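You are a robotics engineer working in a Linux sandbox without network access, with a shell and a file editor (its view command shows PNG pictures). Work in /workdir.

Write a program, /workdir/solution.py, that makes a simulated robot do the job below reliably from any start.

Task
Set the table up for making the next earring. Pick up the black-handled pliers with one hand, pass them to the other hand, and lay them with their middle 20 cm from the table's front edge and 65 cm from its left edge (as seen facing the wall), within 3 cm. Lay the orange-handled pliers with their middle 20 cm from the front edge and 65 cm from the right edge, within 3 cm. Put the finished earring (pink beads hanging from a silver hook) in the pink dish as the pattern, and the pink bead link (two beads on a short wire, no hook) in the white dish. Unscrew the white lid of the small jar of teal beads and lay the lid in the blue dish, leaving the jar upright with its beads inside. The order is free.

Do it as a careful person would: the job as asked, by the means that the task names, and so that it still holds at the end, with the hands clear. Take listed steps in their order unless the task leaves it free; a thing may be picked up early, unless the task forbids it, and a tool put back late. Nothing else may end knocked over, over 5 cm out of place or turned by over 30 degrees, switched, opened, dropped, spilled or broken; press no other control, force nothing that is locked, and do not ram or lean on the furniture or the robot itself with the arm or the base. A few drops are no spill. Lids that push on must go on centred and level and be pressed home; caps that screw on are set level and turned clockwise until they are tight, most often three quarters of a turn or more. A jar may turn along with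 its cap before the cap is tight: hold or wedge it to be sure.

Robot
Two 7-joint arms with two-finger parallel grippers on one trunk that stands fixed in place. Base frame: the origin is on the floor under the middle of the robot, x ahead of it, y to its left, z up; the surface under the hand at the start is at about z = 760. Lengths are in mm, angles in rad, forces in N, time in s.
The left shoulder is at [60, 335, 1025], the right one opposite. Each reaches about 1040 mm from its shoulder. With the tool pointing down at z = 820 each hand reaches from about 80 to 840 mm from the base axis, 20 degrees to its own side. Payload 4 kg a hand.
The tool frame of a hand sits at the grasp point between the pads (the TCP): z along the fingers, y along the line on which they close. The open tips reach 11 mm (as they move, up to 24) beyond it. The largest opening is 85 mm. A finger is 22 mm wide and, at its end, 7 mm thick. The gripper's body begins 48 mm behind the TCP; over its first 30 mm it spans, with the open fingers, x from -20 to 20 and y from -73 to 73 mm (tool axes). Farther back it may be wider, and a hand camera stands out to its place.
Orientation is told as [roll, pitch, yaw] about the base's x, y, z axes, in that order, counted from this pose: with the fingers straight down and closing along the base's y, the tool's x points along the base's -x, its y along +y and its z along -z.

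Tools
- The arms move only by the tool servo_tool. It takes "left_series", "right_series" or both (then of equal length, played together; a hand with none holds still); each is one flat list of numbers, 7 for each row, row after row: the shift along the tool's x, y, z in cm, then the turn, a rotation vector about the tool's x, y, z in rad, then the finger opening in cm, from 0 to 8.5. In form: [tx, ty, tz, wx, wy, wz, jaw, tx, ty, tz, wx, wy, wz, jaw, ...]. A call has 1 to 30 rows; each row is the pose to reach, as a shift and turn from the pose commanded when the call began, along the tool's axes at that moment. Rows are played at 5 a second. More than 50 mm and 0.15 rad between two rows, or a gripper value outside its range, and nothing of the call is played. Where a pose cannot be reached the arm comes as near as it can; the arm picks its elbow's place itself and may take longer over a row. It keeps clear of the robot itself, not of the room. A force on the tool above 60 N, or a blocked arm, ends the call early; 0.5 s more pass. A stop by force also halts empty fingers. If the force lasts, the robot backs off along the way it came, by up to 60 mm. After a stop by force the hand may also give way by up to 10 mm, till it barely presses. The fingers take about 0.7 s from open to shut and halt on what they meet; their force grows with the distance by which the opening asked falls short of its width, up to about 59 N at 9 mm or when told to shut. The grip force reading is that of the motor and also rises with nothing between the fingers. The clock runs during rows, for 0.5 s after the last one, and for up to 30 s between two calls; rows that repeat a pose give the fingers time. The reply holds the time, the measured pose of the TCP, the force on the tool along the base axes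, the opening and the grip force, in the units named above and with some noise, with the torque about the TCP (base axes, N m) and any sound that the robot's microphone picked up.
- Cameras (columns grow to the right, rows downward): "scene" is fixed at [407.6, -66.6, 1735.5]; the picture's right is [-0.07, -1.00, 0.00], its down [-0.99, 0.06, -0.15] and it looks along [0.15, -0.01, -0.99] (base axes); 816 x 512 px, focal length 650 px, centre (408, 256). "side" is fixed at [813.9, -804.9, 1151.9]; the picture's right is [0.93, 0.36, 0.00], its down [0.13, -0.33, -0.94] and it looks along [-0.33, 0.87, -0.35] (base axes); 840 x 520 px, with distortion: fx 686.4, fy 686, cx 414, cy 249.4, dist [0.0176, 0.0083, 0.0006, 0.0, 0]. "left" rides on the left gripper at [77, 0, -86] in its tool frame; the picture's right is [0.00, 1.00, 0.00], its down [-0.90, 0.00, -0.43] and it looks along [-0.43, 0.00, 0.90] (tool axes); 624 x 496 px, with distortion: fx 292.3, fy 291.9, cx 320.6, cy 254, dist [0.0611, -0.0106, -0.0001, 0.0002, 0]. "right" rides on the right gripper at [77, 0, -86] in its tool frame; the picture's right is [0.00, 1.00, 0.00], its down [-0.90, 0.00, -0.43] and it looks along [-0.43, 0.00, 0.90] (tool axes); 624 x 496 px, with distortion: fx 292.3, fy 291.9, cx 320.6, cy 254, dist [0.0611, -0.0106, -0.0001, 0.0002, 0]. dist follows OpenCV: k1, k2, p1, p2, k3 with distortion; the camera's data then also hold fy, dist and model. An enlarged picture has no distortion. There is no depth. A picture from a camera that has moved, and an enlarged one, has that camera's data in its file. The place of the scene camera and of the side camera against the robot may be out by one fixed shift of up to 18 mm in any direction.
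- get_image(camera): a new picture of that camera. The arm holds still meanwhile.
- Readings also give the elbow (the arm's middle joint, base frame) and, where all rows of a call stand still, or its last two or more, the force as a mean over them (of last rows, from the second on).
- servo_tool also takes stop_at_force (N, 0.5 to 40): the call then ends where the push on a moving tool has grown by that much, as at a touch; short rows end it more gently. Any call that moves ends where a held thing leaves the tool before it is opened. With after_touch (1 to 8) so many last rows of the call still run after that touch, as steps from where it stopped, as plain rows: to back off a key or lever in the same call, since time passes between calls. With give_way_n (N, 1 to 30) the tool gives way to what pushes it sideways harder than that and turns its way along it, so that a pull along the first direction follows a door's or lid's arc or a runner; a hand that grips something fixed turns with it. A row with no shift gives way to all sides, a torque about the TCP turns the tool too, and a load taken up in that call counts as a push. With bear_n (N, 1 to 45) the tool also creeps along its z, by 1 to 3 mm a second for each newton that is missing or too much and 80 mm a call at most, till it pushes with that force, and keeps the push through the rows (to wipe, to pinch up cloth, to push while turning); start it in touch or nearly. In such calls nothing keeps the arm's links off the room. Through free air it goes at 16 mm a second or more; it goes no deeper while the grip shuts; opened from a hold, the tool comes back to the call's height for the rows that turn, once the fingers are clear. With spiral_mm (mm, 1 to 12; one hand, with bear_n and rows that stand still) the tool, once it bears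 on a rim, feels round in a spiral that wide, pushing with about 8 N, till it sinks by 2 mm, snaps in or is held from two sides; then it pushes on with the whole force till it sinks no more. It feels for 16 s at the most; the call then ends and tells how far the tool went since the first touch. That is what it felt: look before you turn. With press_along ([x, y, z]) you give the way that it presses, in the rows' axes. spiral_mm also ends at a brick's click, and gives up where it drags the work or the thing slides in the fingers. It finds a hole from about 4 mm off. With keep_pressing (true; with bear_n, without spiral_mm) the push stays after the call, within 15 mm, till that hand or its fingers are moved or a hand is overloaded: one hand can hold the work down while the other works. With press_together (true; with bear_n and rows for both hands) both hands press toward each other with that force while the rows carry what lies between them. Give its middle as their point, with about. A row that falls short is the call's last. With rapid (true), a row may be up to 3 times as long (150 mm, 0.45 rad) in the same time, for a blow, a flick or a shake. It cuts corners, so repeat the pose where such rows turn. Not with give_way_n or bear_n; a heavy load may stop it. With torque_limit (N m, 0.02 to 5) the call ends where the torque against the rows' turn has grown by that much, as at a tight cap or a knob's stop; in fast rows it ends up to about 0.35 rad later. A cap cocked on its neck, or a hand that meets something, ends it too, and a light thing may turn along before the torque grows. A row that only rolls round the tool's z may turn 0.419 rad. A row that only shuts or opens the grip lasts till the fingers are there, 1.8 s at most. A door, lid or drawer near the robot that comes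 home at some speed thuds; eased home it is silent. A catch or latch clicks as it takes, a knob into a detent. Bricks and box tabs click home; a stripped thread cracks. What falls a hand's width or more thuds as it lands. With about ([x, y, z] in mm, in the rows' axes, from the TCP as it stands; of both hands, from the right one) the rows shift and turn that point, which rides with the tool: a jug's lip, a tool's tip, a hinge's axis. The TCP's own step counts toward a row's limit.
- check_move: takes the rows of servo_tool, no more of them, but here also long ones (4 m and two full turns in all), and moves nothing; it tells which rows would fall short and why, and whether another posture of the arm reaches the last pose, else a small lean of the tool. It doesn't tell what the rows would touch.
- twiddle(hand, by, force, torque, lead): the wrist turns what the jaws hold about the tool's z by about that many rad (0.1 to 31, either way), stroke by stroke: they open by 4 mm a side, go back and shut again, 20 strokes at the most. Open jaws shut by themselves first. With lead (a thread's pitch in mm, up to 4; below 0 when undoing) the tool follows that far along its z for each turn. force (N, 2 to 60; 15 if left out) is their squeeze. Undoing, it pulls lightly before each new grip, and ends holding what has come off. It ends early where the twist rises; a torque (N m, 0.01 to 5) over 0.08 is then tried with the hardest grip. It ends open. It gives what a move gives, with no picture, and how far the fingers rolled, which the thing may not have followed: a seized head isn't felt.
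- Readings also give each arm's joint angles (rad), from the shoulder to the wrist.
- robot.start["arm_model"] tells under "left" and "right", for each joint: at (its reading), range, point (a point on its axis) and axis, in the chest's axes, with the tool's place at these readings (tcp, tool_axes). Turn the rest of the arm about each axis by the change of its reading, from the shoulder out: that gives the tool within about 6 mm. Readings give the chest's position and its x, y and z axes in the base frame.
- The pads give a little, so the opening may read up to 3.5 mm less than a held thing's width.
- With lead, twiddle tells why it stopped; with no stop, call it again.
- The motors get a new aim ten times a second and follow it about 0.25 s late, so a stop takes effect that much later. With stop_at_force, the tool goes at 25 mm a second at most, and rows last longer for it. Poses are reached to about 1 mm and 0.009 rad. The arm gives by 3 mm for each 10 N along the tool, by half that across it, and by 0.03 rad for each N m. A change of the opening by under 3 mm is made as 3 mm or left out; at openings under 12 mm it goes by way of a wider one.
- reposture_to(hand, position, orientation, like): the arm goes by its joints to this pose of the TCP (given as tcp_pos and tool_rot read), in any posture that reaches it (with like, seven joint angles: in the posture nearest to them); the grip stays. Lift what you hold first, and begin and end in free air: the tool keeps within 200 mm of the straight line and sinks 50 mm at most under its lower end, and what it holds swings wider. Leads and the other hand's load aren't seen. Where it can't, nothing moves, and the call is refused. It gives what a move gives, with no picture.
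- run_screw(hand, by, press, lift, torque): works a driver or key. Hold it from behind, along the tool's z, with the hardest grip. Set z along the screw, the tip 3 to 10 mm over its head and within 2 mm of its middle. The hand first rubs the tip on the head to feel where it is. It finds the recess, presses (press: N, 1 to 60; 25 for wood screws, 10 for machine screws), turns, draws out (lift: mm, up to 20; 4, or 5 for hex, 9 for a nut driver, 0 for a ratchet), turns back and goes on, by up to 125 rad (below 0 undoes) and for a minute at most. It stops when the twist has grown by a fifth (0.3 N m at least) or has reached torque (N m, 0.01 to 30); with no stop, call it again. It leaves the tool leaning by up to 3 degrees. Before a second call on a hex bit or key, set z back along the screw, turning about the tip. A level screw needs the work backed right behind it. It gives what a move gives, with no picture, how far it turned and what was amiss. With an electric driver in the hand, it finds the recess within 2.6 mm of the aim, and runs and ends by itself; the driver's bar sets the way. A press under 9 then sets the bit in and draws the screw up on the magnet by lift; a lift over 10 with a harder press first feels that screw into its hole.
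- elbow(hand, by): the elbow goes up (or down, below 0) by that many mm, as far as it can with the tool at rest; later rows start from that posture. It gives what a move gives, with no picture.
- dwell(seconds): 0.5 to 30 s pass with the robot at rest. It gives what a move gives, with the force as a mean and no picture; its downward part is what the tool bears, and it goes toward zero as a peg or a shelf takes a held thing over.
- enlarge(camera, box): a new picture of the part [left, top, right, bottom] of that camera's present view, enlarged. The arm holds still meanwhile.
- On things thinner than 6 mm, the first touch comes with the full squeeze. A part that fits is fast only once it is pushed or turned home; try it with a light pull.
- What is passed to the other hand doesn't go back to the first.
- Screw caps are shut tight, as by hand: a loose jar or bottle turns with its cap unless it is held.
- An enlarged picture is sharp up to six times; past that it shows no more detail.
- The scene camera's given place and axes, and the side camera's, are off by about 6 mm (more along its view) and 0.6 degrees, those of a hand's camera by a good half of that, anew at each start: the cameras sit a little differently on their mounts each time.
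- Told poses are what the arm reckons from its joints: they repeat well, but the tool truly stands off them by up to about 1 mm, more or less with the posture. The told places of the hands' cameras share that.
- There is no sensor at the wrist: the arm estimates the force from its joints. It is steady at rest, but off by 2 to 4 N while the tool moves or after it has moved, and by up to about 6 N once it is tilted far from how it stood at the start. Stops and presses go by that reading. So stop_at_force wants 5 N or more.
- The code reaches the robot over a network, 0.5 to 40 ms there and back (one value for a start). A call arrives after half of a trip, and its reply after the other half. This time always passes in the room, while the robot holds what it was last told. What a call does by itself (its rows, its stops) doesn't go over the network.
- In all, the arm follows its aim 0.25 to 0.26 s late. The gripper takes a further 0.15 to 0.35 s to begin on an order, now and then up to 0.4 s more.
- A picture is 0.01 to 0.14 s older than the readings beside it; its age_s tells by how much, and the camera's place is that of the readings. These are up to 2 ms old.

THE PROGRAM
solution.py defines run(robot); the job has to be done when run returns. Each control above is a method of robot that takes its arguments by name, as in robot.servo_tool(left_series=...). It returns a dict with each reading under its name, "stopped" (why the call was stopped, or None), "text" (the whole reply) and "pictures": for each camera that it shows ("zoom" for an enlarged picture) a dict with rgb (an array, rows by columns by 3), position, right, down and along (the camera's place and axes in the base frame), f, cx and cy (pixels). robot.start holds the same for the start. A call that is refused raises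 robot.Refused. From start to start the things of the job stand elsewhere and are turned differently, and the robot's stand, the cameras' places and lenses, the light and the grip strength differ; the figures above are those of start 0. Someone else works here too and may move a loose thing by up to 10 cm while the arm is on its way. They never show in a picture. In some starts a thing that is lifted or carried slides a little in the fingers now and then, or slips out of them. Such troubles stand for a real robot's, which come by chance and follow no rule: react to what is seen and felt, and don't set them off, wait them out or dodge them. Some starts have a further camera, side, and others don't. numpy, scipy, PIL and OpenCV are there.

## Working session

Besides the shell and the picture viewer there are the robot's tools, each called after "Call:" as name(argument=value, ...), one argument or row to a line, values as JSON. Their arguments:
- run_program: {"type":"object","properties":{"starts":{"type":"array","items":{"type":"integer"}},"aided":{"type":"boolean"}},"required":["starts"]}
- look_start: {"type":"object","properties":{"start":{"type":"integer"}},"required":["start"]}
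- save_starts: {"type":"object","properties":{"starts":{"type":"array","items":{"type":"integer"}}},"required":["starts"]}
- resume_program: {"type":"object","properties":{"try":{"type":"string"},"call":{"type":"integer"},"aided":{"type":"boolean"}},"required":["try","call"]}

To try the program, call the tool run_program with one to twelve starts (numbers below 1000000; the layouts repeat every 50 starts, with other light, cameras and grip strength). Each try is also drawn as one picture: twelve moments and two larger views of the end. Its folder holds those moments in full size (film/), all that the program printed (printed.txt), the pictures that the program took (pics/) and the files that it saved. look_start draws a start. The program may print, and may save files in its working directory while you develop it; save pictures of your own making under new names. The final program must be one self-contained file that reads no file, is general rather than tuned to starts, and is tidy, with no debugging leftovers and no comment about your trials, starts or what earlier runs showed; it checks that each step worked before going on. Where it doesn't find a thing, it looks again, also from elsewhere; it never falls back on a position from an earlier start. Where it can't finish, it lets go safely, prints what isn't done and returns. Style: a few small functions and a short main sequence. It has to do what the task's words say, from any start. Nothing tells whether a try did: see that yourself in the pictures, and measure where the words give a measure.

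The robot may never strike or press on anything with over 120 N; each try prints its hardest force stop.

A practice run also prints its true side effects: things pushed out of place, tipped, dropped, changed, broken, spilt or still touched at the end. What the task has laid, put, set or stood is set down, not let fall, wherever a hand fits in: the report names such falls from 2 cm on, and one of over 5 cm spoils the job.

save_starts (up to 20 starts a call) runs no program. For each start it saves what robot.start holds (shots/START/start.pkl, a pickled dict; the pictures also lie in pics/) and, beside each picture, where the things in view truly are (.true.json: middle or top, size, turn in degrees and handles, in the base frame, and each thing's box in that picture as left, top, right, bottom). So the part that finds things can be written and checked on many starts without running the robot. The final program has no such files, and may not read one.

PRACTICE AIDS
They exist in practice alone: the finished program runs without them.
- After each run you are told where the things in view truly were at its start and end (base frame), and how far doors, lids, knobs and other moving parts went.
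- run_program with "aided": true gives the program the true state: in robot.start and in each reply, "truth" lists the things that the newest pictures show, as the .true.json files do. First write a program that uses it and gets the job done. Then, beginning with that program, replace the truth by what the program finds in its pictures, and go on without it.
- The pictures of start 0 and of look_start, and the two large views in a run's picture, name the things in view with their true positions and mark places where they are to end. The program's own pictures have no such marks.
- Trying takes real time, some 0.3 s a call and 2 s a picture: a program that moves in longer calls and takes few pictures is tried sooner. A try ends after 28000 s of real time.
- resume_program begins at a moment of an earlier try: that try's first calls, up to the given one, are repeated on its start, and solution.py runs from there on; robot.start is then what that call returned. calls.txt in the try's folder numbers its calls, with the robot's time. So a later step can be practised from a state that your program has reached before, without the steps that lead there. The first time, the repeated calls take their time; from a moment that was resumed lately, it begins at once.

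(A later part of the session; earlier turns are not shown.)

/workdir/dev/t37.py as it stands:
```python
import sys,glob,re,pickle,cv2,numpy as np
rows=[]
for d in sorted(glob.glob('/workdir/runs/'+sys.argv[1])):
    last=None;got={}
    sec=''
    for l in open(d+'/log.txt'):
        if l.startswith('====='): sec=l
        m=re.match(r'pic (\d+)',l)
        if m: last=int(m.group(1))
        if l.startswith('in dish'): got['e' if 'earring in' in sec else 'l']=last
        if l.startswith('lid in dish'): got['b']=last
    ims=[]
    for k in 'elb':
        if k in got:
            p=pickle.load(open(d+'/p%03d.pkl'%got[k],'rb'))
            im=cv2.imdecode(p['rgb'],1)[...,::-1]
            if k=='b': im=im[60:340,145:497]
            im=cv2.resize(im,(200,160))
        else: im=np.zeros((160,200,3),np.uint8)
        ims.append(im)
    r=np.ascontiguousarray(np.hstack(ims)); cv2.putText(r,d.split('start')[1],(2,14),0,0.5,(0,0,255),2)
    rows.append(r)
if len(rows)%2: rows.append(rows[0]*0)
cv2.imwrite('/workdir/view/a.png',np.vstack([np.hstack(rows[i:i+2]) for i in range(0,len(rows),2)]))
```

View /workdir/view/a.png

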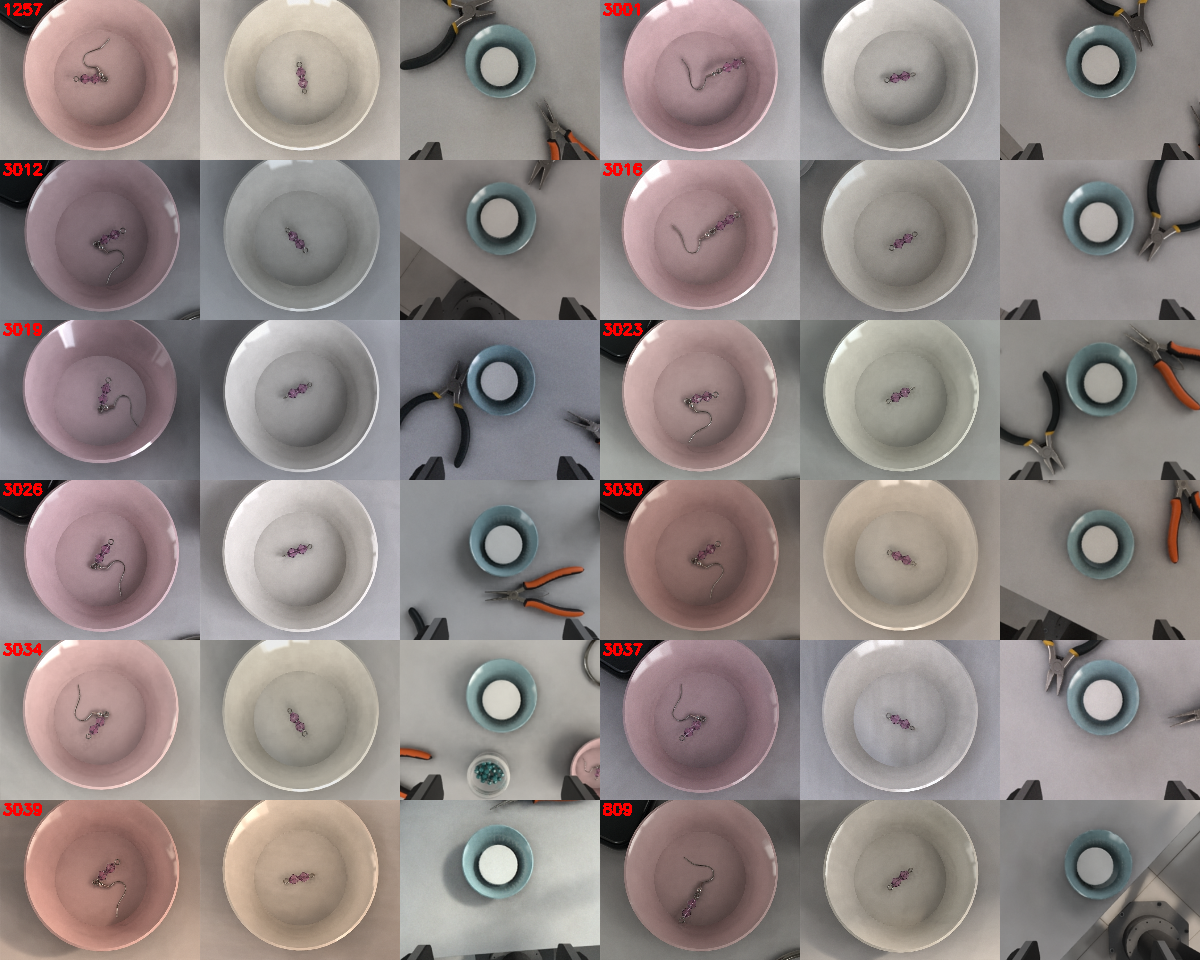

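Call:
run_program(
  starts=[3102,3103,3105,3108,3110,3114,3118,3121,3124,3128,3132,3135],
  aided=false,
)

```text
start 3102: the program ran to its end; ended at 485 s after 359 calls; force stops 0; side effects: none; picture: runs/038_start3102/film.png
truly, at the start (base frame, mm): flat-nose pliers middle [739.0, -14.0, 765.0], turned -90.0 degrees; work table top [650.0, 50.0, 760.0], turned -90.0 degrees; round-nose pliers middle [557.0, -52.0, 766.0], turned -90.0 degrees; bead earring middle [879.0, -59.0, 761.0], turned -133.0 degrees; sorting dish middle [512.0, -313.0, 772.0], turned 108.0 degrees; bead link middle [694.0, 146.0, 763.0], turned 114.0 degrees; sorting dish middle [632.0, -64.0, 772.0], turned 172.0 degrees; teal bead jar middle [480.0, -190.0, 789.0], turned -90.0 degrees; sorting dish middle [524.0, 77.0, 772.0], turned 8.0 degrees; jar lid middle [480.0, -190.0, 815.0], turned -90.0 degrees; steel bangle middle [650.0, -285.0, 762.0], turned -90.0 degrees; ear hook middle [605.0, 126.0, 761.0], turned -29.0 degrees; ear hook middle [593.0, 205.0, 761.0], turned -35.0 degrees; brass bangle middle [620.0, -370.0, 762.0], turned -90.0 degrees; head pin middle [568.0, 264.0, 761.0], turned 160.0 degrees; ear hook middle [621.0, 100.0, 761.0], turned -5.0 degrees
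truly, at the end (base frame, mm): flat-nose pliers middle [460.0, 142.0, 765.0], turned -54.0 degrees; work table top [650.0, 50.0, 760.0], turned -90.0 degrees; round-nose pliers middle [458.0, -52.0, 766.0], turned -88.0 degrees; bead earring middle [501.0, -316.0, 765.0], turned 162.0 degrees; sorting dish middle [512.0, -313.0, 772.0], turned 108.0 degrees; bead link middle [632.0, -64.0, 767.0], turned 28.0 degrees; sorting dish middle [632.0, -64.0, 772.0], turned 172.0 degrees; teal bead jar middle [479.0, -188.0, 789.0], turned -90.0 degrees; sorting dish middle [522.0, 76.0, 772.0], turned 7.0 degrees; sponge middle [580.0, -480.0, 776.0]; bead drop middle [514.0, -316.0, 767.0], turned to -124.9 degrees (shut -125.0, open 125.0); water jug middle [630.0, -625.0, 832.0], turned -70.0 degrees; brass bangle middle [620.0, -370.0, 762.0], turned -90.0 degrees; steel bangle middle [650.0, -285.0, 762.0], turned -90.0 degrees; cleaner time key middle [786.0, -444.0, 802.0], slid to -0.0 (shut 0.0, open 2.0); cleaner start key middle [786.0, -516.0, 802.0], slid to -0.0 (shut 0.0, open 2.0)
truly, parts that move: round-nose pliers handle turns from 0 (shut) to 15 (open) degrees: -0 at the start, -0 to -0 on the way, -0 at the end; cleaner time key slides from 0 (shut) to 2 (open) mm: -0 at the start, -0 to -0 on the way, -0 at the end; kitchen scale tare button slides from 0 (shut) to 2 (open) mm: -0 at the start, -0 to -0 on the way, -0 at the end; cleaner start key slides from 0 (shut) to 2 (open) mm: -0 at the start, -0 to -0 on the way, -0 at the end; pin end turns from 0 (shut) to 85 (open) degrees: -0 at the start, -0 to -0 on the way, -0 at the end; flat-nose pliers handle turns from 0 (shut) to 24 (open) degrees: -0 at the start, -0 to -0 on the way, -0 at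 the end; bead drop turns from -125 (shut) to 125 (open) degrees: -101.7 at the start, -125 to -101.7 on the way, -124.9 at the end; phone side button slides from 0 (shut) to 1 (open) mm: -0 at the start, -0 to -0 on the way, -0 at the end
trouble: a pose is out of reach

start 3103: the program ran to its end; ended at 402 s after 296 calls; force stops 0; side effects: none; picture: runs/038_start3103/film.png
truly, at the start (base frame, mm): flat-nose pliers middle [789.0, -14.0, 765.0], turned -90.0 degrees; work table top [700.0, 50.0, 760.0], turned -90.0 degrees; round-nose pliers middle [652.0, -70.0, 766.0], turned -90.0 degrees; bead earring middle [583.0, 226.0, 761.0], turned -166.0 degrees; sorting dish middle [760.0, -210.0, 772.0], turned -90.0 degrees; bead link middle [744.0, 146.0, 763.0], turned 114.0 degrees; sorting dish middle [422.0, -257.0, 772.0], turned -1.0 degrees; teal bead jar middle [530.0, -190.0, 789.0], turned -90.0 degrees; sorting dish middle [405.0, -56.0, 772.0], turned -177.0 degrees; jar lid middle [530.0, -190.0, 815.0], turned -90.0 degrees; round-nose pliers handle middle [626.0, -74.0, 766.0], turned to -0.0 degrees (shut 0.0, open 15.0); steel bangle middle [700.0, -285.0, 762.0], turned -90.0 degrees; brass bangle middle [670.0, -370.0, 762.0], turned -90.0 degrees; bead drop middle [593.0, 236.0, 763.0], turned to -101.7 degrees (shut -125.0, open 125.0); sponge middle [630.0, -480.0, 776.0]; ear hook middle [643.0, 205.0, 761.0], turned -35.0 degrees
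truly, at the end (base frame, mm): flat-nose pliers middle [505.0, 161.0, 765.0], turned 66.0 degrees; work table top [700.0, 50.0, 760.0], turned -90.0 degrees; round-nose pliers middle [507.0, -50.0, 766.0], turned -72.0 degrees; bead earring middle [750.0, -212.0, 765.0], turned 153.0 degrees; sorting dish middle [760.0, -210.0, 772.0], turned -90.0 degrees; bead link middle [425.0, -254.0, 767.0], turned 65.0 degrees; sorting dish middle [422.0, -257.0, 772.0], turned -1.0 degrees; teal bead jar middle [530.0, -187.0, 789.0], turned -89.0 degrees; sorting dish middle [405.0, -55.0, 772.0], turned -176.0 degrees; sponge middle [630.0, -480.0, 776.0]; water jug middle [680.0, -625.0, 832.0], turned -70.0 degrees; brass bangle middle [670.0, -370.0, 762.0], turned -90.0 degrees; steel bangle middle [700.0, -285.0, 762.0], turned -90.0 degrees
truly, parts that move: round-nose pliers handle turns from 0 (shut) to 15 (open) degrees: -0 at the start, -0 to -0 on the way, -0 at the end; bead drop turns from -125 (shut) to 125 (open) degrees: -101.7 at the start, -125 to -101.6 on the way, -124.8 at the end; kitchen scale tare button slides from 0 (shut) to 2 (open) mm: -0 at the start, -0 to -0 on the way, -0 at the end; cleaner start key slides from 0 (shut) to 2 (open) mm: -0 at the start, -0 to -0 on the way, -0 at the end; pin end turns from 0 (shut) to 85 (open) degrees: -0 at the start, -0 to -0 on the way, -0 at the end; pin end turns from 0 (shut) to 85 (open) degrees: -0 at the start, -0 to -0 on the way, -0 at the end; pin end turns from 0 (shut) to 85 (open) degrees: -0 at the start, -0 to -0 on the way, -0 at the end; pin end turns from 0 (shut) to 85 (open) degrees: -0 at the start, -0 to -0 on the way, -0 at the end

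start 3105: the program ran to its end; ended at 391 s after 303 calls; force stops 0; side effects: none; picture: runs/038_start3105/film.png
truly, at the start (base frame, mm): flat-nose pliers middle [739.0, 36.0, 765.0], turned -90.0 degrees; work table top [650.0, 100.0, 760.0], turned -90.0 degrees; round-nose pliers middle [535.0, 14.0, 766.0], turned -90.0 degrees; bead earring middle [490.0, 92.0, 761.0], turned 169.0 degrees; sorting dish middle [710.0, -160.0, 772.0], turned -90.0 degrees; bead link middle [694.0, 196.0, 763.0], turned 114.0 degrees; sorting dish middle [389.0, -142.0, 772.0], turned 117.0 degrees; teal bead jar middle [480.0, -140.0, 789.0], turned -90.0 degrees; sorting dish middle [370.0, 34.0, 772.0], turned 43.0 degrees; jar lid middle [480.0, -140.0, 815.0], turned -90.0 degrees; steel bangle middle [650.0, -235.0, 762.0], turned -90.0 degrees; brass bangle middle [620.0, -320.0, 762.0], turned -90.0 degrees; ear hook middle [593.0, 255.0, 761.0], turned -35.0 degrees; ear hook middle [605.0, 176.0, 761.0], turned -29.0 degrees; bead drop middle [504.0, 96.0, 763.0], turned to -101.7 degrees (shut -125.0, open 125.0); round-nose pliers handle middle [509.0, 10.0, 766.0], turned to -0.0 degrees (shut 0.0, open 15.0)
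truly, at the end (base frame, mm): flat-nose pliers middle [448.0, 210.0, 765.0], turned 79.0 degrees; work table top [650.0, 100.0, 760.0], turned -90.0 degrees; round-nose pliers middle [456.0, -1.0, 766.0], turned -87.0 degrees; sorting dish middle [710.0, -160.0, 772.0], turned -90.0 degrees; bead link middle [389.0, -141.0, 767.0], turned 28.0 degrees; sorting dish middle [389.0, -142.0, 772.0], turned 117.0 degrees; teal bead jar middle [479.0, -140.0, 789.0], turned -89.0 degrees; sorting dish middle [370.0, 34.0, 772.0], turned 43.0 degrees; kitchen scale tare button middle [524.0, 665.0, 779.0], slid to -0.0 (shut 0.0, open 2.0); water jug middle [630.0, -575.0, 832.0], turned -70.0 degrees; sponge middle [580.0, -430.0, 776.0]; kitchen scale middle [610.0, 720.0, 769.0], turned -90.0 degrees; brass bangle middle [620.0, -320.0, 762.0], turned -90.0 degrees; head pin middle [568.0, 314.0, 761.0], turned 160.0 degrees; head pin middle [572.0, 314.0, 761.0], turned 164.0 degrees; head pin middle [576.0, 313.0, 761.0], turned 169.0 degrees
truly, parts that move: bead drop turns from -125 (shut) to 125 (open) degrees: -101.7 at the start, -125.1 to -100.2 on the way, -122 at the end; round-nose pliers handle turns from 0 (shut) to 15 (open) degrees: -0 at the start, -0 to -0 on the way, -0 at the end; kitchen scale tare button slides from 0 (shut) to 2 (open) mm: -0 at the start, -0 to -0 on the way, -0 at the end; pin end turns from 0 (shut) to 85 (open) degrees: -0 at the start, -0 to -0 on the way, -0 at the end; flat-nose pliers handle turns from 0 (shut) to 24 (open) degrees: -0 at the start, -0 to -0 on the way, -0 at the end

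start 3108: the program ran to its end; ended at 394 s after 302 calls; force stops 0; side effects: none; picture: runs/038_start3108/film.png
truly, at the start (base frame, mm): flat-nose pliers middle [739.0, 86.0, 765.0], turned -90.0 degrees; work table top [650.0, 150.0, 760.0], turned -90.0 degrees; round-nose pliers middle [611.0, 53.0, 766.0], turned -90.0 degrees; bead earring middle [684.0, 195.0, 761.0], turned -105.0 degrees; sorting dish middle [637.0, -71.0, 772.0], turned -100.0 degrees; bead link middle [694.0, 246.0, 763.0], turned 114.0 degrees; sorting dish middle [400.0, -208.0, 772.0], turned 89.0 degrees; teal bead jar middle [480.0, -90.0, 789.0], turned -90.0 degrees; sorting dish middle [365.0, 54.0, 772.0], turned -88.0 degrees; ear hook middle [605.0, 226.0, 761.0], turned -29.0 degrees; ear hook middle [621.0, 200.0, 761.0], turned -5.0 degrees; ear hook middle [620.0, 195.0, 761.0], turned -92.0 degrees; ear hook middle [593.0, 305.0, 761.0], turned -35.0 degrees; ear hook middle [620.0, 169.0, 761.0], turned -166.0 degrees; jar lid middle [480.0, -90.0, 815.0], turned -90.0 degrees; ear hook middle [633.0, 287.0, 761.0], turned -151.0 degrees
truly, at the end (base frame, mm): flat-nose pliers middle [451.0, 260.0, 765.0], turned 81.0 degrees; work table top [650.0, 150.0, 760.0], turned -90.0 degrees; round-nose pliers middle [457.0, 53.0, 766.0], turned -58.0 degrees; sorting dish middle [637.0, -71.0, 772.0], turned -100.0 degrees; bead link middle [400.0, -209.0, 767.0], turned 43.0 degrees; sorting dish middle [400.0, -208.0, 772.0], turned 89.0 degrees; teal bead jar middle [483.0, -92.0, 789.0], turned -72.0 degrees; sorting dish middle [366.0, 53.0, 772.0], turned -88.0 degrees; water jug middle [630.0, -525.0, 832.0], turned -70.0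 degrees; kitchen scale tare button middle [524.0, 715.0, 779.0], slid to -0.0 (shut 0.0, open 2.0); sponge middle [580.0, -380.0, 776.0]; head pin middle [568.0, 364.0, 761.0], turned 160.0 degrees; head pin middle [572.0, 364.0, 761.0], turned 164.0 degrees; head pin middle [576.0, 363.0, 761.0], turned 169.0 degrees; head pin middle [581.0, 363.0, 761.0], turned 174.0 degrees; head pin middle [585.0, 366.0, 761.0], turned 178.0 degrees
truly, parts that move: kitchen scale tare button slides from 0 (shut) to 2 (open) mm: -0 at the start, -0 to -0 on the way, -0 at the end; cleaner start key slides from 0 (shut) to 2 (open) mm: -0 at the start, -0 to -0 on the way, -0 at the end; cleaner time key slides from 0 (shut) to 2 (open) mm: -0 at the start, -0 to -0 on the way, -0 at the end; bead drop turns from -125 (shut) to 125 (open) degrees: -101.7 at the start, -125 to -101.7 on the way, -124.3 at the end; flat-nose pliers handle turns from 0 (shut) to 24 (open) degrees: -0 at the start, -0 to -0 on the way, -0 at the end; hook eye turns from 0 (shut) to 70 (open) degrees: -0 at the start, -0 to -0 on the way, -0 at the end; round-nose pliers handle turns from 0 (shut) to 15 (open) degrees: -0 at the start, -0 to -0 on the way, -0 at the end; pin end turns from 0 (shut) to 85 (open) degrees: 0 at the start, 0 to 0 on the way, 0 at the end

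start 3110: the program ran to its end; ended at 381 s after 305 calls; force stops 0; side effects: none; picture: runs/038_start3110/film.png
truly, at the start (base frame, mm): flat-nose pliers middle [789.0, 86.0, 765.0], turned -90.0 degrees; work table top [700.0, 150.0, 760.0], turned -90.0 degrees; round-nose pliers middle [711.0, 33.0, 766.0], turned -90.0 degrees; bead earring middle [568.0, 340.0, 761.0], turned 33.0 degrees; sorting dish middle [631.0, -33.0, 772.0], turned -1.0 degrees; bead link middle [744.0, 246.0, 763.0], turned 114.0 degrees; sorting dish middle [558.0, -218.0, 772.0], turned -125.0 degrees; teal bead jar middle [530.0, -90.0, 789.0], turned -90.0 degrees; sorting dish middle [475.0, 31.0, 772.0], turned -75.0 degrees; jar lid middle [530.0, -90.0, 815.0], turned -90.0 degrees; bead drop middle [562.0, 327.0, 763.0], turned to -101.7 degrees (shut -125.0, open 125.0); ear hook middle [655.0, 226.0, 761.0], turned -29.0 degrees; brass bangle middle [670.0, -270.0, 762.0], turned -90.0 degrees; steel bangle middle [700.0, -185.0, 762.0], turned -90.0 degrees; sponge middle [630.0, -380.0, 776.0]; ear hook middle [671.0, 200.0, 761.0], turned -5.0 degrees
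truly, at the end (base frame, mm): flat-nose pliers middle [502.0, 261.0, 765.0], turned 80.0 degrees; work table top [700.0, 150.0, 760.0], turned -90.0 degrees; round-nose pliers middle [493.0, 49.0, 766.0], turned 109.0 degrees; sorting dish middle [626.0, -33.0, 772.0], turned 0.0 degrees; bead link middle [563.0, -216.0, 767.0], turned -139.0 degrees; sorting dish middle [558.0, -218.0, 772.0], turned -125.0 degrees; teal bead jar middle [531.0, -91.0, 789.0], turned -90.0 degrees; sorting dish middle [439.0, 8.0, 772.0], turned -79.0 degrees; water jug middle [680.0, -525.0, 832.0], turned -70.0 degrees; kitchen scale tare button middle [574.0, 715.0, 779.0], slid to -0.0 (shut 0.0, open 2.0); sponge middle [630.0, -380.0, 776.0]; kitchen scale middle [660.0, 770.0, 769.0], turned -90.0 degrees; brass bangle middle [670.0, -270.0, 762.0], turned -90.0 degrees; flat-nose pliers handle middle [501.0, 223.0, 764.0], turned to -0.0 degrees (shut 0.0, open 24.0)
truly, parts that move: bead drop turns from -125 (shut) to 125 (open) degrees: -101.7 at the start, -125 to -100.4 on the way, -125 at the end; kitchen scale tare button slides from 0 (shut) to 2 (open) mm: -0 at the start, -0 to -0 on the way, -0 at the end; round-nose pliers handle turns from 0 (shut) to 15 (open) degrees: -0 at the start, -0 to -0 on the way, -0 at the end; flat-nose pliers handle turns from 0 (shut) to 24 (open) degrees: -0 at the start, -0 to -0 on the way, -0 at the end; hook eye turns from 0 (shut) to 70 (open) degrees: -0 at the start, -0 to -0 on the way, -0 at the end; pin end turns from 0 (shut) to 85 (open) degrees: 0 at the start, 0 to 0 on the way, 0 at the end

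start 3114: the program ran to its end; ended at 394 s after 311 calls; force stops 0; side effects: none; picture: runs/038_start3114/film.png
truly, at the start (base frame, mm): flat-nose pliers middle [739.0, 36.0, 765.0], turned -90.0 degrees; work table top [650.0, 100.0, 760.0], turned -90.0 degrees; round-nose pliers middle [551.0, -14.0, 766.0], turned -90.0 degrees; bead earring middle [602.0, 76.0, 761.0], turned -157.0 degrees; sorting dish middle [710.0, -160.0, 772.0], turned -90.0 degrees; bead link middle [694.0, 196.0, 763.0], turned 114.0 degrees; sorting dish middle [473.0, -289.0, 772.0], turned 153.0 degrees; teal bead jar middle [480.0, -140.0, 789.0], turned -90.0 degrees; sorting dish middle [454.0, 260.0, 772.0], turned 53.0 degrees; ear hook middle [592.0, 255.0, 761.0], turned -35.0 degrees; ear hook middle [605.0, 176.0, 761.0], turned -29.0 degrees; jar lid middle [480.0, -140.0, 815.0], turned -90.0 degrees; ear hook middle [621.0, 150.0, 761.0], turned -5.0 degrees; head pin middle [568.0, 314.0, 761.0], turned 160.0 degrees; head pin middle [572.0, 314.0, 761.0], turned 164.0 degrees; ear hook middle [633.0, 237.0, 761.0], turned -151.0 degrees
truly, at the end (base frame, mm): flat-nose pliers middle [460.0, 180.0, 765.0], turned -70.0 degrees; work table top [650.0, 100.0, 760.0], turned -90.0 degrees; round-nose pliers middle [459.0, -2.0, 766.0], turned -103.0 degrees; sorting dish middle [710.0, -160.0, 772.0], turned -90.0 degrees; bead link middle [473.0, -289.0, 767.0], turned 30.0 degrees; sorting dish middle [473.0, -289.0, 772.0], turned 153.0 degrees; teal bead jar middle [479.0, -137.0, 789.0], turned -75.0 degrees; sorting dish middle [441.0, 268.0, 772.0], turned 54.0 degrees; water jug middle [630.0, -575.0, 832.0], turned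 -70.0 degrees; sponge middle [580.0, -430.0, 776.0]; kitchen scale middle [610.0, 720.0, 769.0], turned -90.0 degrees; brass bangle middle [620.0, -320.0, 762.0], turned -90.0 degrees; head pin middle [568.0, 314.0, 761.0], turned 160.0 degrees; jar lid middle [440.0, 267.0, 770.0], turned -40.0 degrees; head pin middle [572.0, 314.0, 761.0], turned 164.0 degrees; head pin middle [576.0, 313.0, 761.0], turned 169.0 degrees
truly, parts that move: round-nose pliers handle turns from 0 (shut) to 15 (open) degrees: -0 at the start, -0 to -0 on the way, -0 at the end; kitchen scale tare button slides from 0 (shut) to 2 (open) mm: -0 at the start, -0 to -0 on the way, -0 at the end; cleaner start key slides from 0 (shut) to 2 (open) mm: -0 at the start, -0 to -0 on the way, -0 at the end; cleaner time key slides from 0 (shut) to 2 (open) mm: -0 at the start, -0 to -0 on the way, -0 at the end; bead drop turns from -125 (shut) to 125 (open) degrees: -101.7 at the start, -125 to -101.7 on the way, -123.7 at the end; hook eye turns from 0 (shut) to 70 (open) degrees: -0 at the start, -0 to -0 on the way, -0 at the end; hook eye turns from 0 (shut) to 70 (open) degrees: -0 at the start, -0 to -0 on the way, -0 at the end; hook eye turns from 0 (shut) to 70 (open) degrees: -0 at the start, -0 to -0 on the way, -0 at the end

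start 3118: the program ran to its end; ended at 401 s after 315 calls; force stops 0; side effects: none; picture: runs/038_start3118/film.png
truly, at the start (base frame, mm): flat-nose pliers middle [839.0, 36.0, 765.0], turned -90.0 degrees; work table top [750.0, 100.0, 760.0], turned -90.0 degrees; round-nose pliers middle [717.0, -7.0, 766.0], turned -90.0 degrees; sorting dish middle [810.0, -160.0, 772.0], turned -90.0 degrees; bead link middle [794.0, 196.0, 763.0], turned 114.0 degrees; sorting dish middle [618.0, -236.0, 772.0], turned -146.0 degrees; teal bead jar middle [580.0, -140.0, 789.0], turned -90.0 degrees; sorting dish middle [401.0, 25.0, 772.0], turned 80.0 degrees; jar lid middle [580.0, -140.0, 815.0], turned -90.0 degrees; bead drop middle [671.0, 39.0, 763.0], turned to -101.7 degrees (shut -125.0, open 125.0)
truly, at the end (base frame, mm): flat-nose pliers middle [554.0, 210.0, 765.0], turned 66.0 degrees; work table top [750.0, 100.0, 760.0], turned -90.0 degrees; round-nose pliers middle [558.0, -2.0, 766.0], turned -104.0 degrees; sorting dish middle [810.0, -160.0, 772.0], turned -90.0 degrees; bead link middle [619.0, -236.0, 767.0], turned 24.0 degrees; sorting dish middle [618.0, -236.0, 772.0], turned -145.0 degrees; teal bead jar middle [582.0, -142.0, 789.0], turned -89.0 degrees; sorting dish middle [401.0, 24.0, 772.0], turned 80.0 degrees; sponge middle [680.0, -430.0, 776.0]; water jug middle [730.0, -575.0, 832.0], turned -70.0 degrees; brass bangle middle [720.0, -320.0, 762.0], turned -90.0 degrees
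truly, parts that move: bead drop turns from -125 (shut) to 125 (open) degrees: -101.7 at the start, -125 to -101.7 on the way, -123.9 at the end; kitchen scale tare button slides from 0 (shut) to 2 (open) mm: -0 at the start, -0 to -0 on the way, -0 at the end; cleaner start key slides from 0 (shut) to 2 (open) mm: -0 at the start, -0 to -0 on the way, -0 at the end; cleaner time key slides from 0 (shut) to 2 (open) mm: -0 at the start, -0 to -0 on the way, -0 at the end; flat-nose pliers handle turns from 0 (shut) to 24 (open) degrees: -0 at the start, -0 to -0 on the way, -0 at the end; round-nose pliers handle turns from 0 (shut) to 15 (open) degrees: -0 at the start, -0 to -0 on the way, -0 at the end; hook eye turns from 0 (shut) to 70 (open) degrees: -0 at the start, -0 to -0 on the way, -0 at the end; hook eye turns from 0 (shut) to 70 (open) degrees: -0 at the start, -0 to -0 on the way, -0 at the end
trouble: stopped in row 4 (right hand): the held thing left the tool;

start 3121: the program ran to its end; ended at 483 s after 358 calls; force stops 0; side effects: none; picture: runs/038_start3121/film.png
truly, at the start (base frame, mm): flat-nose pliers middle [789.0, -14.0, 765.0], turned -90.0 degrees; work table top [700.0, 50.0, 760.0], turned -90.0 degrees; round-nose pliers middle [615.0, -67.0, 766.0], turned -90.0 degrees; bead earring middle [582.0, 194.0, 761.0], turned 66.0 degrees; sorting dish middle [760.0, -210.0, 772.0], turned -90.0 degrees; bead link middle [744.0, 146.0, 763.0], turned 114.0 degrees; sorting dish middle [610.0, -204.0, 772.0], turned -85.0 degrees; teal bead jar middle [530.0, -190.0, 789.0], turned -90.0 degrees; sorting dish middle [387.0, 190.0, 772.0], turned 1.0 degrees; jar lid middle [530.0, -190.0, 815.0],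 turned -90.0 degrees; round-nose pliers handle middle [589.0, -71.0, 766.0], turned to -0.0 degrees (shut 0.0, open 15.0); bead drop middle [584.0, 180.0, 763.0], turned to -101.7 degrees (shut -125.0, open 125.0); steel bangle middle [700.0, -285.0, 762.0], turned -90.0 degrees; ear hook middle [655.0, 126.0, 761.0], turned -29.0 degrees; brass bangle middle [670.0, -370.0, 762.0], turned -90.0 degrees; ear hook middle [643.0, 205.0, 761.0], turned -35.0 degrees
truly, at the end (base frame, mm): flat-nose pliers middle [503.0, 162.0, 765.0], turned 65.0 degrees; work table top [700.0, 50.0, 760.0], turned -90.0 degrees; round-nose pliers middle [505.0, -51.0, 766.0], turned -115.0 degrees; bead earring middle [762.0, -205.0, 766.0], turned 43.0 degrees; sorting dish middle [760.0, -210.0, 772.0], turned -90.0 degrees; bead link middle [608.0, -204.0, 767.0], turned 29.0 degrees; sorting dish middle [610.0, -204.0, 772.0], turned -85.0 degrees; teal bead jar middle [531.0, -192.0, 789.0], turned -90.0 degrees; sorting dish middle [385.0, 190.0, 772.0], turned 1.0 degrees; kitchen scale tare button middle [574.0, 615.0, 779.0], slid to -0.0 (shut 0.0, open 2.0); sponge middle [630.0, -480.0, 776.0]; water jug middle [680.0, -625.0, 832.0], turned -70.0 degrees; kitchen scale middle [660.0, 670.0, 769.0], turned -90.0 degrees; brass bangle middle [670.0, -370.0, 762.0], turned -90.0 degrees; steel bangle middle [700.0, -285.0, 762.0], turned -90.0 degrees
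truly, parts that move: round-nose pliers handle turns from 0 (shut) to 15 (open) degrees: -0 at the start, -0 to -0 on the way, -0 at the end; bead drop turns from -125 (shut) to 125 (open) degrees: -101.7 at the start, -101.7 to -7.5 on the way, -11.2 at the end; kitchen scale tare button slides from 0 (shut) to 2 (open) mm: -0 at the start, -0 to -0 on the way, -0 at the end; cleaner start key slides from 0 (shut) to 2 (open) mm: -0 at the start, -0 to -0 on the way, -0 at the end; cleaner time key slides from 0 (shut) to 2 (open) mm: -0 at the start, -0 to -0 on the way, -0 at the end; flat-nose pliers handle turns from 0 (shut) to 24 (open) degrees: -0 at the start, -0 to -0 on the way, -0 at the end; pin end turns from 0 (shut) to 85 (open) degrees: 0 at the start, 0 to 0 on the way, 0 at the end

start 3124: the program ran to its end; ended at 432 s after 352 calls; force stops 0; side effects: none; picture: runs/038_start3124/film.png
truly, at the start (base frame, mm): flat-nose pliers middle [839.0, -14.0, 765.0], turned -90.0 degrees; work table top [750.0, 50.0, 760.0], turned -90.0 degrees; round-nose pliers middle [738.0, -22.0, 766.0], turned -90.0 degrees; bead earring middle [650.0, -121.0, 761.0], turned 127.0 degrees; sorting dish middle [729.0, -191.0, 772.0], turned -23.0 degrees; bead link middle [794.0, 146.0, 763.0], turned 114.0 degrees; sorting dish middle [605.0, -321.0, 772.0], turned 142.0 degrees; teal bead jar middle [580.0, -190.0, 789.0], turned -90.0 degrees; sorting dish middle [556.0, 175.0, 772.0], turned 113.0 degrees; jar lid middle [580.0, -190.0, 815.0], turned -90.0 degrees; bead drop middle [663.0, -126.0, 763.0], turned to -101.7 degrees (shut -125.0, open 125.0); steel bangle middle [750.0, -285.0, 762.0], turned -90.0 degrees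; brass bangle middle [720.0, -370.0, 762.0], turned -90.0 degrees; sponge middle [680.0, -480.0, 776.0]; round-nose pliers handle middle [712.0, -26.0, 766.0], turned to -0.0 degrees (shut 0.0, open 15.0); ear hook middle [705.0, 126.0, 761.0], turned -29.0 degrees
truly, at the end (base frame, mm): flat-nose pliers middle [566.0, 148.0, 765.0], turned 20.0 degrees; work table top [750.0, 50.0, 760.0], turned -90.0 degrees; round-nose pliers middle [552.0, -55.0, 766.0], turned -148.0 degrees; bead earring middle [720.0, -196.0, 765.0], turned 169.0 degrees; sorting dish middle [729.0, -191.0, 772.0], turned -23.0 degrees; bead link middle [606.0, -321.0, 767.0], turned 51.0 degrees; sorting dish middle [605.0, -321.0, 772.0], turned 142.0 degrees; teal bead jar middle [580.0, -189.0, 789.0], turned -75.0 degrees; sorting dish middle [564.0, 213.0, 772.0], turned 113.0 degrees; sponge middle [680.0, -480.0, 776.0]; water jug middle [730.0, -625.0, 832.0], turned -70.0 degrees; brass bangle middle [720.0, -370.0, 762.0], turned -90.0 degrees
truly, parts that move: bead drop turns from -125 (shut) to 125 (open) degrees: -101.7 at the start, -125 to -100.3 on the way, -124.7 at the end; round-nose pliers handle turns from 0 (shut) to 15 (open) degrees: -0 at the start, -0 to -0 on the way, -0 at the end; kitchen scale tare button slides from 0 (shut) to 2 (open) mm: -0 at the start, -0 to -0 on the way, -0 at the end; cleaner start key slides from 0 (shut) to 2 (open) mm: -0 at the start, -0 to -0 on the way, -0 at the end; cleaner time key slides from 0 (shut) to 2 (open) mm: -0 at the start, -0 to -0 on the way, -0 at the end; pin end turns from 0 (shut) to 85 (open) degrees: -0 at the start, -0 to -0 on the way, -0 at the end; pin end turns from 0 (shut) to 85 (open)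 degrees: 0 at the start, 0 to 0 on the way, 0 at the end; pin end turns from 0 (shut) to 85 (open) degrees: 0 at the start, 0 to 0 on the way, 0 at the end
trouble: there is no room to lay it like this

start 3128: the program ran to its end; ended at 380 s after 294 calls; force stops 0; side effects: none; picture: runs/038_start3128/film.png
truly, at the start (base frame, mm): flat-nose pliers middle [739.0, 36.0, 765.0], turned -90.0 degrees; work table top [650.0, 100.0, 760.0], turned -90.0 degrees; round-nose pliers middle [551.0, 30.0, 766.0], turned -90.0 degrees; bead earring middle [520.0, 287.0, 761.0], turned 109.0 degrees; sorting dish middle [698.0, -376.0, 772.0], turned -94.0 degrees; bead link middle [694.0, 196.0, 763.0], turned 114.0 degrees; sorting dish middle [638.0, -25.0, 772.0], turned -1.0 degrees; teal bead jar middle [480.0, -140.0, 789.0], turned -90.0 degrees; sorting dish middle [291.0, 140.0, 772.0], turned 157.0 degrees; jar lid middle [480.0, -140.0, 815.0], turned -90.0 degrees; brass bangle middle [620.0, -320.0, 762.0], turned -90.0 degrees; bead drop middle [531.0, 278.0, 763.0], turned to -101.7 degrees (shut -125.0, open 125.0); steel bangle middle [650.0, -235.0, 762.0], turned -90.0 degrees; sponge middle [580.0, -430.0, 776.0]; ear hook middle [593.0, 255.0, 761.0], turned -35.0 degrees; head pin middle [568.0, 314.0, 761.0], turned 160.0 degrees
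truly, at the end (base frame, mm): flat-nose pliers middle [453.0, 211.0, 765.0], turned 80.0 degrees; work table top [650.0, 100.0, 760.0], turned -90.0 degrees; round-nose pliers middle [459.0, -2.0, 766.0], turned -73.0 degrees; bead earring middle [701.0, -369.0, 765.0], turned 24.0 degrees; sorting dish middle [698.0, -376.0, 772.0], turned -94.0 degrees; bead link middle [639.0, -25.0, 767.0], turned 46.0 degrees; sorting dish middle [638.0, -25.0, 772.0], turned -1.0 degrees; teal bead jar middle [479.0, -137.0, 789.0], turned -87.0 degrees; sorting dish middle [291.0, 140.0, 772.0], turned 157.0 degrees; water jug middle [630.0, -575.0, 832.0], turned -70.0 degrees; sponge middle [580.0, -430.0, 776.0]; brass bangle middle [620.0, -320.0, 762.0], turned -90.0 degrees; bead drop middle [692.0, -377.0, 767.0], turned to -124.0 degrees (shut -125.0, open 125.0); head pin middle [568.0, 314.0, 761.0], turned 160.0 degrees; head pin middle [572.0, 314.0, 761.0], turned 164.0 degrees; head pin middle [576.0, 313.0, 761.0], turned 169.0 degrees
truly, parts that move: bead drop turns from -125 (shut) to 125 (open) degrees: -101.7 at the start, -125 to -101.7 on the way, -124 at the end; round-nose pliers handle turns from 0 (shut) to 15 (open) degrees: -0 at the start, -0 to -0 on the way, -0 at the end; kitchen scale tare button slides from 0 (shut) to 2 (open) mm: -0 at the start, -0 to -0 on the way, -0 at the end; cleaner start key slides from 0 (shut) to 2 (open) mm: -0 at the start, -0 to -0 on the way, -0 at the end; pin end turns from 0 (shut) to 85 (open) degrees: -0 at the start, -0 to -0 on the way, -0 at the end; pin end turns from 0 (shut) to 85 (open) degrees: -0 at the start, -0 to -0 on the way, -0 at the end; pin end turns from 0 (shut) to 85 (open) degrees: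 -0 at the start, -0 to -0 on the way, -0 at the end; pin end turns from 0 (shut) to 85 (open) degrees: -0 at the start, -0 to -0 on the way, -0 at the end

start 3132: the program ran to its end; ended at 426 s after 327 calls; force stops 0; side effects: none; picture: runs/038_start3132/film.png
truly, at the start (base frame, mm): flat-nose pliers middle [789.0, -14.0, 765.0], turned -90.0 degrees; work table top [700.0, 50.0, 760.0], turned -90.0 degrees; round-nose pliers middle [607.0, -52.0, 766.0], turned -90.0 degrees; bead earring middle [722.0, 89.0, 761.0], turned 121.0 degrees; sorting dish middle [749.0, -445.0, 772.0], turned 175.0 degrees; bead link middle [744.0, 146.0, 763.0], turned 114.0 degrees; sorting dish middle [422.0, -224.0, 772.0], turned 22.0 degrees; teal bead jar middle [530.0, -190.0, 789.0], turned -90.0 degrees; sorting dish middle [546.0, 263.0, 772.0], turned -133.0 degrees; jar lid middle [530.0, -190.0, 815.0], turned -90.0 degrees; brass bangle middle [670.0, -370.0, 762.0], turned -90.0 degrees; round-nose pliers handle middle [582.0, -55.0, 766.0], turned to -0.0 degrees (shut 0.0, open 15.0); ear hook middle [655.0, 126.0, 761.0], turned -29.0 degrees; steel bangle middle [700.0, -285.0, 762.0], turned -90.0 degrees; sponge middle [630.0, -480.0, 776.0]; ear hook middle [643.0, 205.0, 761.0], turned -35.0 degrees
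truly, at the end (base frame, mm): flat-nose pliers middle [505.0, 160.0, 765.0], turned 66.0 degrees; work table top [700.0, 50.0, 760.0], turned -90.0 degrees; round-nose pliers middle [505.0, -56.0, 766.0], turned -119.0 degrees; bead earring middle [753.0, -436.0, 765.0], turned 27.0 degrees; sorting dish middle [749.0, -445.0, 772.0], turned 175.0 degrees; bead link middle [419.0, -225.0, 767.0], turned 23.0 degrees; sorting dish middle [422.0, -224.0, 772.0], turned 22.0 degrees; teal bead jar middle [530.0, -188.0, 789.0], turned -89.0 degrees; sorting dish middle [546.0, 262.0, 772.0], turned -133.0 degrees; kitchen scale tare button middle [574.0, 615.0, 779.0], slid to -0.0 (shut 0.0, open 2.0); sponge middle [630.0, -480.0, 776.0]; water jug middle [680.0, -625.0, 832.0], turned -70.0 degrees; kitchen scale middle [660.0, 670.0, 769.0], turned -90.0 degrees; brass bangle middle [670.0, -370.0, 762.0], turned -90.0 degrees; bead drop middle [744.0, -445.0, 767.0], turned to -123.4 degrees (shut -125.0, open 125.0); jar lid middle [544.0, 260.0, 770.0], turned -55.0 degrees
truly, parts that move: round-nose pliers handle turns from 0 (shut) to 15 (open) degrees: -0 at the start, -0 to -0 on the way, -0 at the end; kitchen scale tare button slides from 0 (shut) to 2 (open) mm: -0 at the start, -0 to -0 on the way, -0 at the end; cleaner start key slides from 0 (shut) to 2 (open) mm: -0 at the start, -0 to -0 on the way, -0 at the end; bead drop turns from -125 (shut) to 125 (open) degrees: -101.7 at the start, -125 to -101.6 on the way, -123.4 at the end; flat-nose pliers handle turns from 0 (shut) to 24 (open) degrees: -0 at the start, -0 to -0 on the way, -0 at the end; cleaner time key slides from 0 (shut) to 2 (open) mm: -0 at the start, -0 to -0 on the way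, -0 at the end; cleaner lid turns from 0 (shut) to 100 (open) degrees: -0 at the start, -0 to -0 on the way, -0 at the end; pin end turns from 0 (shut) to 85 (open) degrees: -0 at the start, -0 to -0 on the way, -0 at the end

start 3135: the program ran to its end; ended at 413 s after 311 calls; force stops 0; side effects: none; picture: runs/038_start3135/film.png
truly, at the start (base frame, mm): flat-nose pliers middle [839.0, 36.0, 765.0], turned -90.0 degrees; work table top [750.0, 100.0, 760.0], turned -90.0 degrees; round-nose pliers middle [750.0, 4.0, 766.0], turned -90.0 degrees; bead earring middle [638.0, -8.0, 761.0], turned 177.0 degrees; sorting dish middle [810.0, -160.0, 772.0], turned -90.0 degrees; bead link middle [794.0, 196.0, 763.0], turned 114.0 degrees; sorting dish middle [679.0, -134.0, 772.0], turned -63.0 degrees; teal bead jar middle [580.0, -140.0, 789.0], turned -90.0 degrees; sorting dish middle [570.0, -17.0, 772.0], turned -86.0 degrees; jar lid middle [580.0, -140.0, 815.0], turned -90.0 degrees; ear hook middle [693.0, 255.0, 761.0], turned -35.0 degrees; ear hook middle [705.0, 176.0, 761.0], turned -29.0 degrees; ear hook middle [733.0, 237.0, 761.0], turned -151.0 degrees; ear hook middle [721.0, 150.0, 761.0], turned -5.0 degrees; ear hook middle [737.0, 241.0, 761.0], turned -1.0 degrees; ear hook middle [720.0, 145.0, 761.0], turned -92.0 degrees
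truly, at the end (base frame, mm): flat-nose pliers middle [554.0, 211.0, 765.0], turned 66.0 degrees; work table top [750.0, 100.0, 760.0], turned -90.0 degrees; round-nose pliers middle [551.0, -10.0, 766.0], turned -132.0 degrees; sorting dish middle [810.0, -160.0, 772.0], turned -90.0 degrees; bead link middle [677.0, -135.0, 767.0], turned 48.0 degrees; sorting dish middle [679.0, -134.0, 772.0], turned -63.0 degrees; teal bead jar middle [582.0, -139.0, 789.0], turned -89.0 degrees; sorting dish middle [596.0, -46.0, 772.0], turned -87.0 degrees; sponge middle [680.0, -430.0, 776.0]; water jug middle [730.0, -575.0, 832.0], turned -70.0 degrees; brass bangle middle [720.0, -320.0, 762.0], turned -90.0 degrees
truly, parts that move: bead drop turns from -125 (shut) to 125 (open) degrees: -101.7 at the start, -125 to -101.7 on the way, -124.5 at the end; round-nose pliers handle turns from 0 (shut) to 15 (open) degrees: -0 at the start, -0 to -0 on the way, -0 at the end; kitchen scale tare button slides from 0 (shut) to 2 (open) mm: -0 at the start, -0 to -0 on the way, -0 at the end; cleaner start key slides from 0 (shut) to 2 (open) mm: -0 at the start, -0 to -0 on the way, -0 at the end; cleaner time key slides from 0 (shut) to 2 (open) mm: -0 at the start, -0 to -0 on the way, -0 at the end; pin end turns from 0 (shut) to 85 (open) degrees: 0 at the start, 0 to 0 on the way, 0 at the end; pin end turns from 0 (shut) to 85 (open) degrees: 0 at the start, 0 to 0 on the way, 0 at the end; pin end turns from 0 (shut) to 85 (open) degrees: 0 at the start, 0 to 0 on the way, 0 at the end
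```

```bash
cd /workdir/dev && python t37.py "038*"; for s in 3102 3124 3121; do echo "#### $s"; grep -n -E "=====|TROUBLE|pliers off|detour|unwound" ../runs/038_start$s/log.txt | cut -c1-110 | head -24; done; grep -h "^check" ../runs/038_start3102/log.txt | cut -c1-170
```

```text
#### 3102
27:===== put the earring in the pink dish
78:===== put the bead link in the white dish
87:unwound 104.2 [ 0.68  1.27  2.48  1.94  1.82 -0.74 -2.66] [ 1.13  0.73  2.02  1.95 -2.3  -0.31  1.74] None
107:unwound 136.0 [ 1.15  0.07  1.35  1.95 -2.65 -0.38  1.85] [ 1.15  0.07  1.34  1.95  0.52  0.38 -1.32] None
127:===== lay the orange pliers
163:pliers off by 6.702715437291424
164:===== pass and lay the black pliers
213:pliers off by 11.374657107515175
214:===== unscrew the lid and lay it in the blue dish
221:unwound 287.1 [-1.1   0.27 -0.91  1.79 -2.41 -0.33  1.82] [-1.07  0.25 -0.86  1.79  0.66  0.31 -1.26] None
273:detour 1
279:detour 1
284:detour 2
290:TROUBLE a pose is out of reach
351:===== put the earring in the pink dish
359:===== put the bead link in the white dish
367:===== lay the orange pliers
372:pliers off by 6.669655500127059
373:===== pass and lay the black pliers
379:pliers off by 12.320664610828702
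380:===== unscrew the lid and lay it in the blue dish
#### 3124
27:===== put the earring in the pink dish
76:===== put the bead link in the white dish
120:===== lay the orange pliers
155:pliers off by 6.6939141285177595
156:===== pass and lay the black pliers
212:TROUBLE there is no room to lay it like this
229:pliers off by 118.25451105246314
264:pliers off by 16.50978642563803
265:===== unscrew the lid and lay it in the blue dish
339:===== put the earring in the pink dish
347:===== put the bead link in the white dish
355:===== lay the orange pliers
360:pliers off by 6.840742995824849
361:===== pass and lay the black pliers
367:pliers off by 16.34214967290154
368:===== unscrew the lid and lay it in the blue dish
#### 3121
27:===== put the earring in the pink dish
77:===== put the bead link in the white dish
120:===== lay the orange pliers
155:pliers off by 8.163436648420022
156:===== pass and lay the black pliers
190:unwound 230.1 [ 0.69  1.26  2.47  1.94  1.83 -0.73 -2.67] [ 1.14  0.73  2.02  1.95 -2.3  -0.31  1.74] None
206:pliers off by 12.336821735625715
207:===== unscrew the lid and lay it in the blue dish
214:unwound 268.7 [-1.24  0.34 -1.13  1.79 -2.28 -0.4   1.71] [-1.23  0.34 -1.12  1.79  0.87  0.39 -1.43] None
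227:unwound 298.8 [-1.04  0.83 -1.81  1.84 -1.74 -0.69  1.  ] [-1.06  0.79 -1.77  1.84  1.35  0.62 -2.1 ] None
293:===== put the earring in the pink dish
301:===== put the bead link in the white dish
309:===== lay the orange pliers
314:pliers off by 6.923510660250017
315:===== pass and lay the black pliers
321:pliers off by 13.135639585362753
322:===== unscrew the lid and lay it in the blue dish
332:===== put the earring in the pink dish
340:===== put the bead link in the white dish
348:===== lay the orange pliers
353:pliers off by 7.108951846686211
354:===== pass and lay the black pliers
360:pliers off by 12.767470785910408
361:===== unscrew the lid and lay it in the blue dish
check left left hand would fall short: row 9, 10, 11, 12, 13, 14, 15, 16 (row 9: joint 6, 7 at its end (1 is at the shoulder); short by 28.0 mm and 0.122 rad; another pos
check right right hand would fall short: row 8, 9, 10, 11, 12, 13, 14, 15, 16 (row 8: joint 6, 7 at its end (1 is at the shoulder); short by 8.0 mm and 0.07 rad; another 
check left left hand would fall short: row 9, 10, 11, 12, 13, 14 (row 9: joint 6, 7 at its end (1 is at the shoulder); short by 20.0 mm and 0.122 rad; another posture of 
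check right right hand would fall short: row 6 (row 6: the arm can't take that pose from this posture; short by 13.0 mm and 0.105 rad; another posture of the arm reaches 
check right right hand would fall short: row 11, 12, 13, 14, 15 (row 11: joint 6, 7 at its end (1 is at the shoulder); short by 17.0 mm and 0.192 rad; another posture of 
check left left hand would fall short: row 8, 9, 10, 11, 12, 13 (row 8: the arm would meet the other arm; short by 10.0 mm and 0.244 rad; another posture of the arm reach
check left left hand would fall short: row 6, 7, 8, 9, 10, 11, 12, 13, 14, 15, 16, 17 (row 6: joint 6 at its end (1 is at the shoulder); short by 3.0 mm and 0.087 rad; an
check left left hand would fall short: row 7, 8, 9, 10, 11, 12, 13, 14, 15, 16, 17, 18 (row 7: the arm would meet the other arm; short by 8.0 mm and 0.192 rad; another po
check left left hand would fall short: row 7, 8, 9, 10, 11, 12, 13 (row 7: the arm would meet the other arm; short by 3.0 mm and 0.07 rad; another posture of the arm reac
check left left hand would fall short: row 6, 7, 8, 9, 10, 11, 12, 13, 14, 15, 16, 17 (row 6: joint 6 at its end (1 is at the shoulder); short by 2.0 mm and 0.07 rad; ano
check left left hand would fall short: row 7, 8, 9, 10, 11, 12, 13, 14 (row 7: the arm would meet the other arm; short by 24.0 mm and 0.087 rad; another posture of the ar
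check left left hand would fall short: row 6, 7, 8, 9, 10 (row 6: the arm would meet the other arm; short by 38.0 mm and 0.105 rad; another posture of the arm reaches the
check left left hand would fall short: row 13, 14, 15, 16, 17 (row 13: joint 6, 7 at its end (1 is at the shoulder); short by 17.0 mm and 0.349 rad; another posture of th
```

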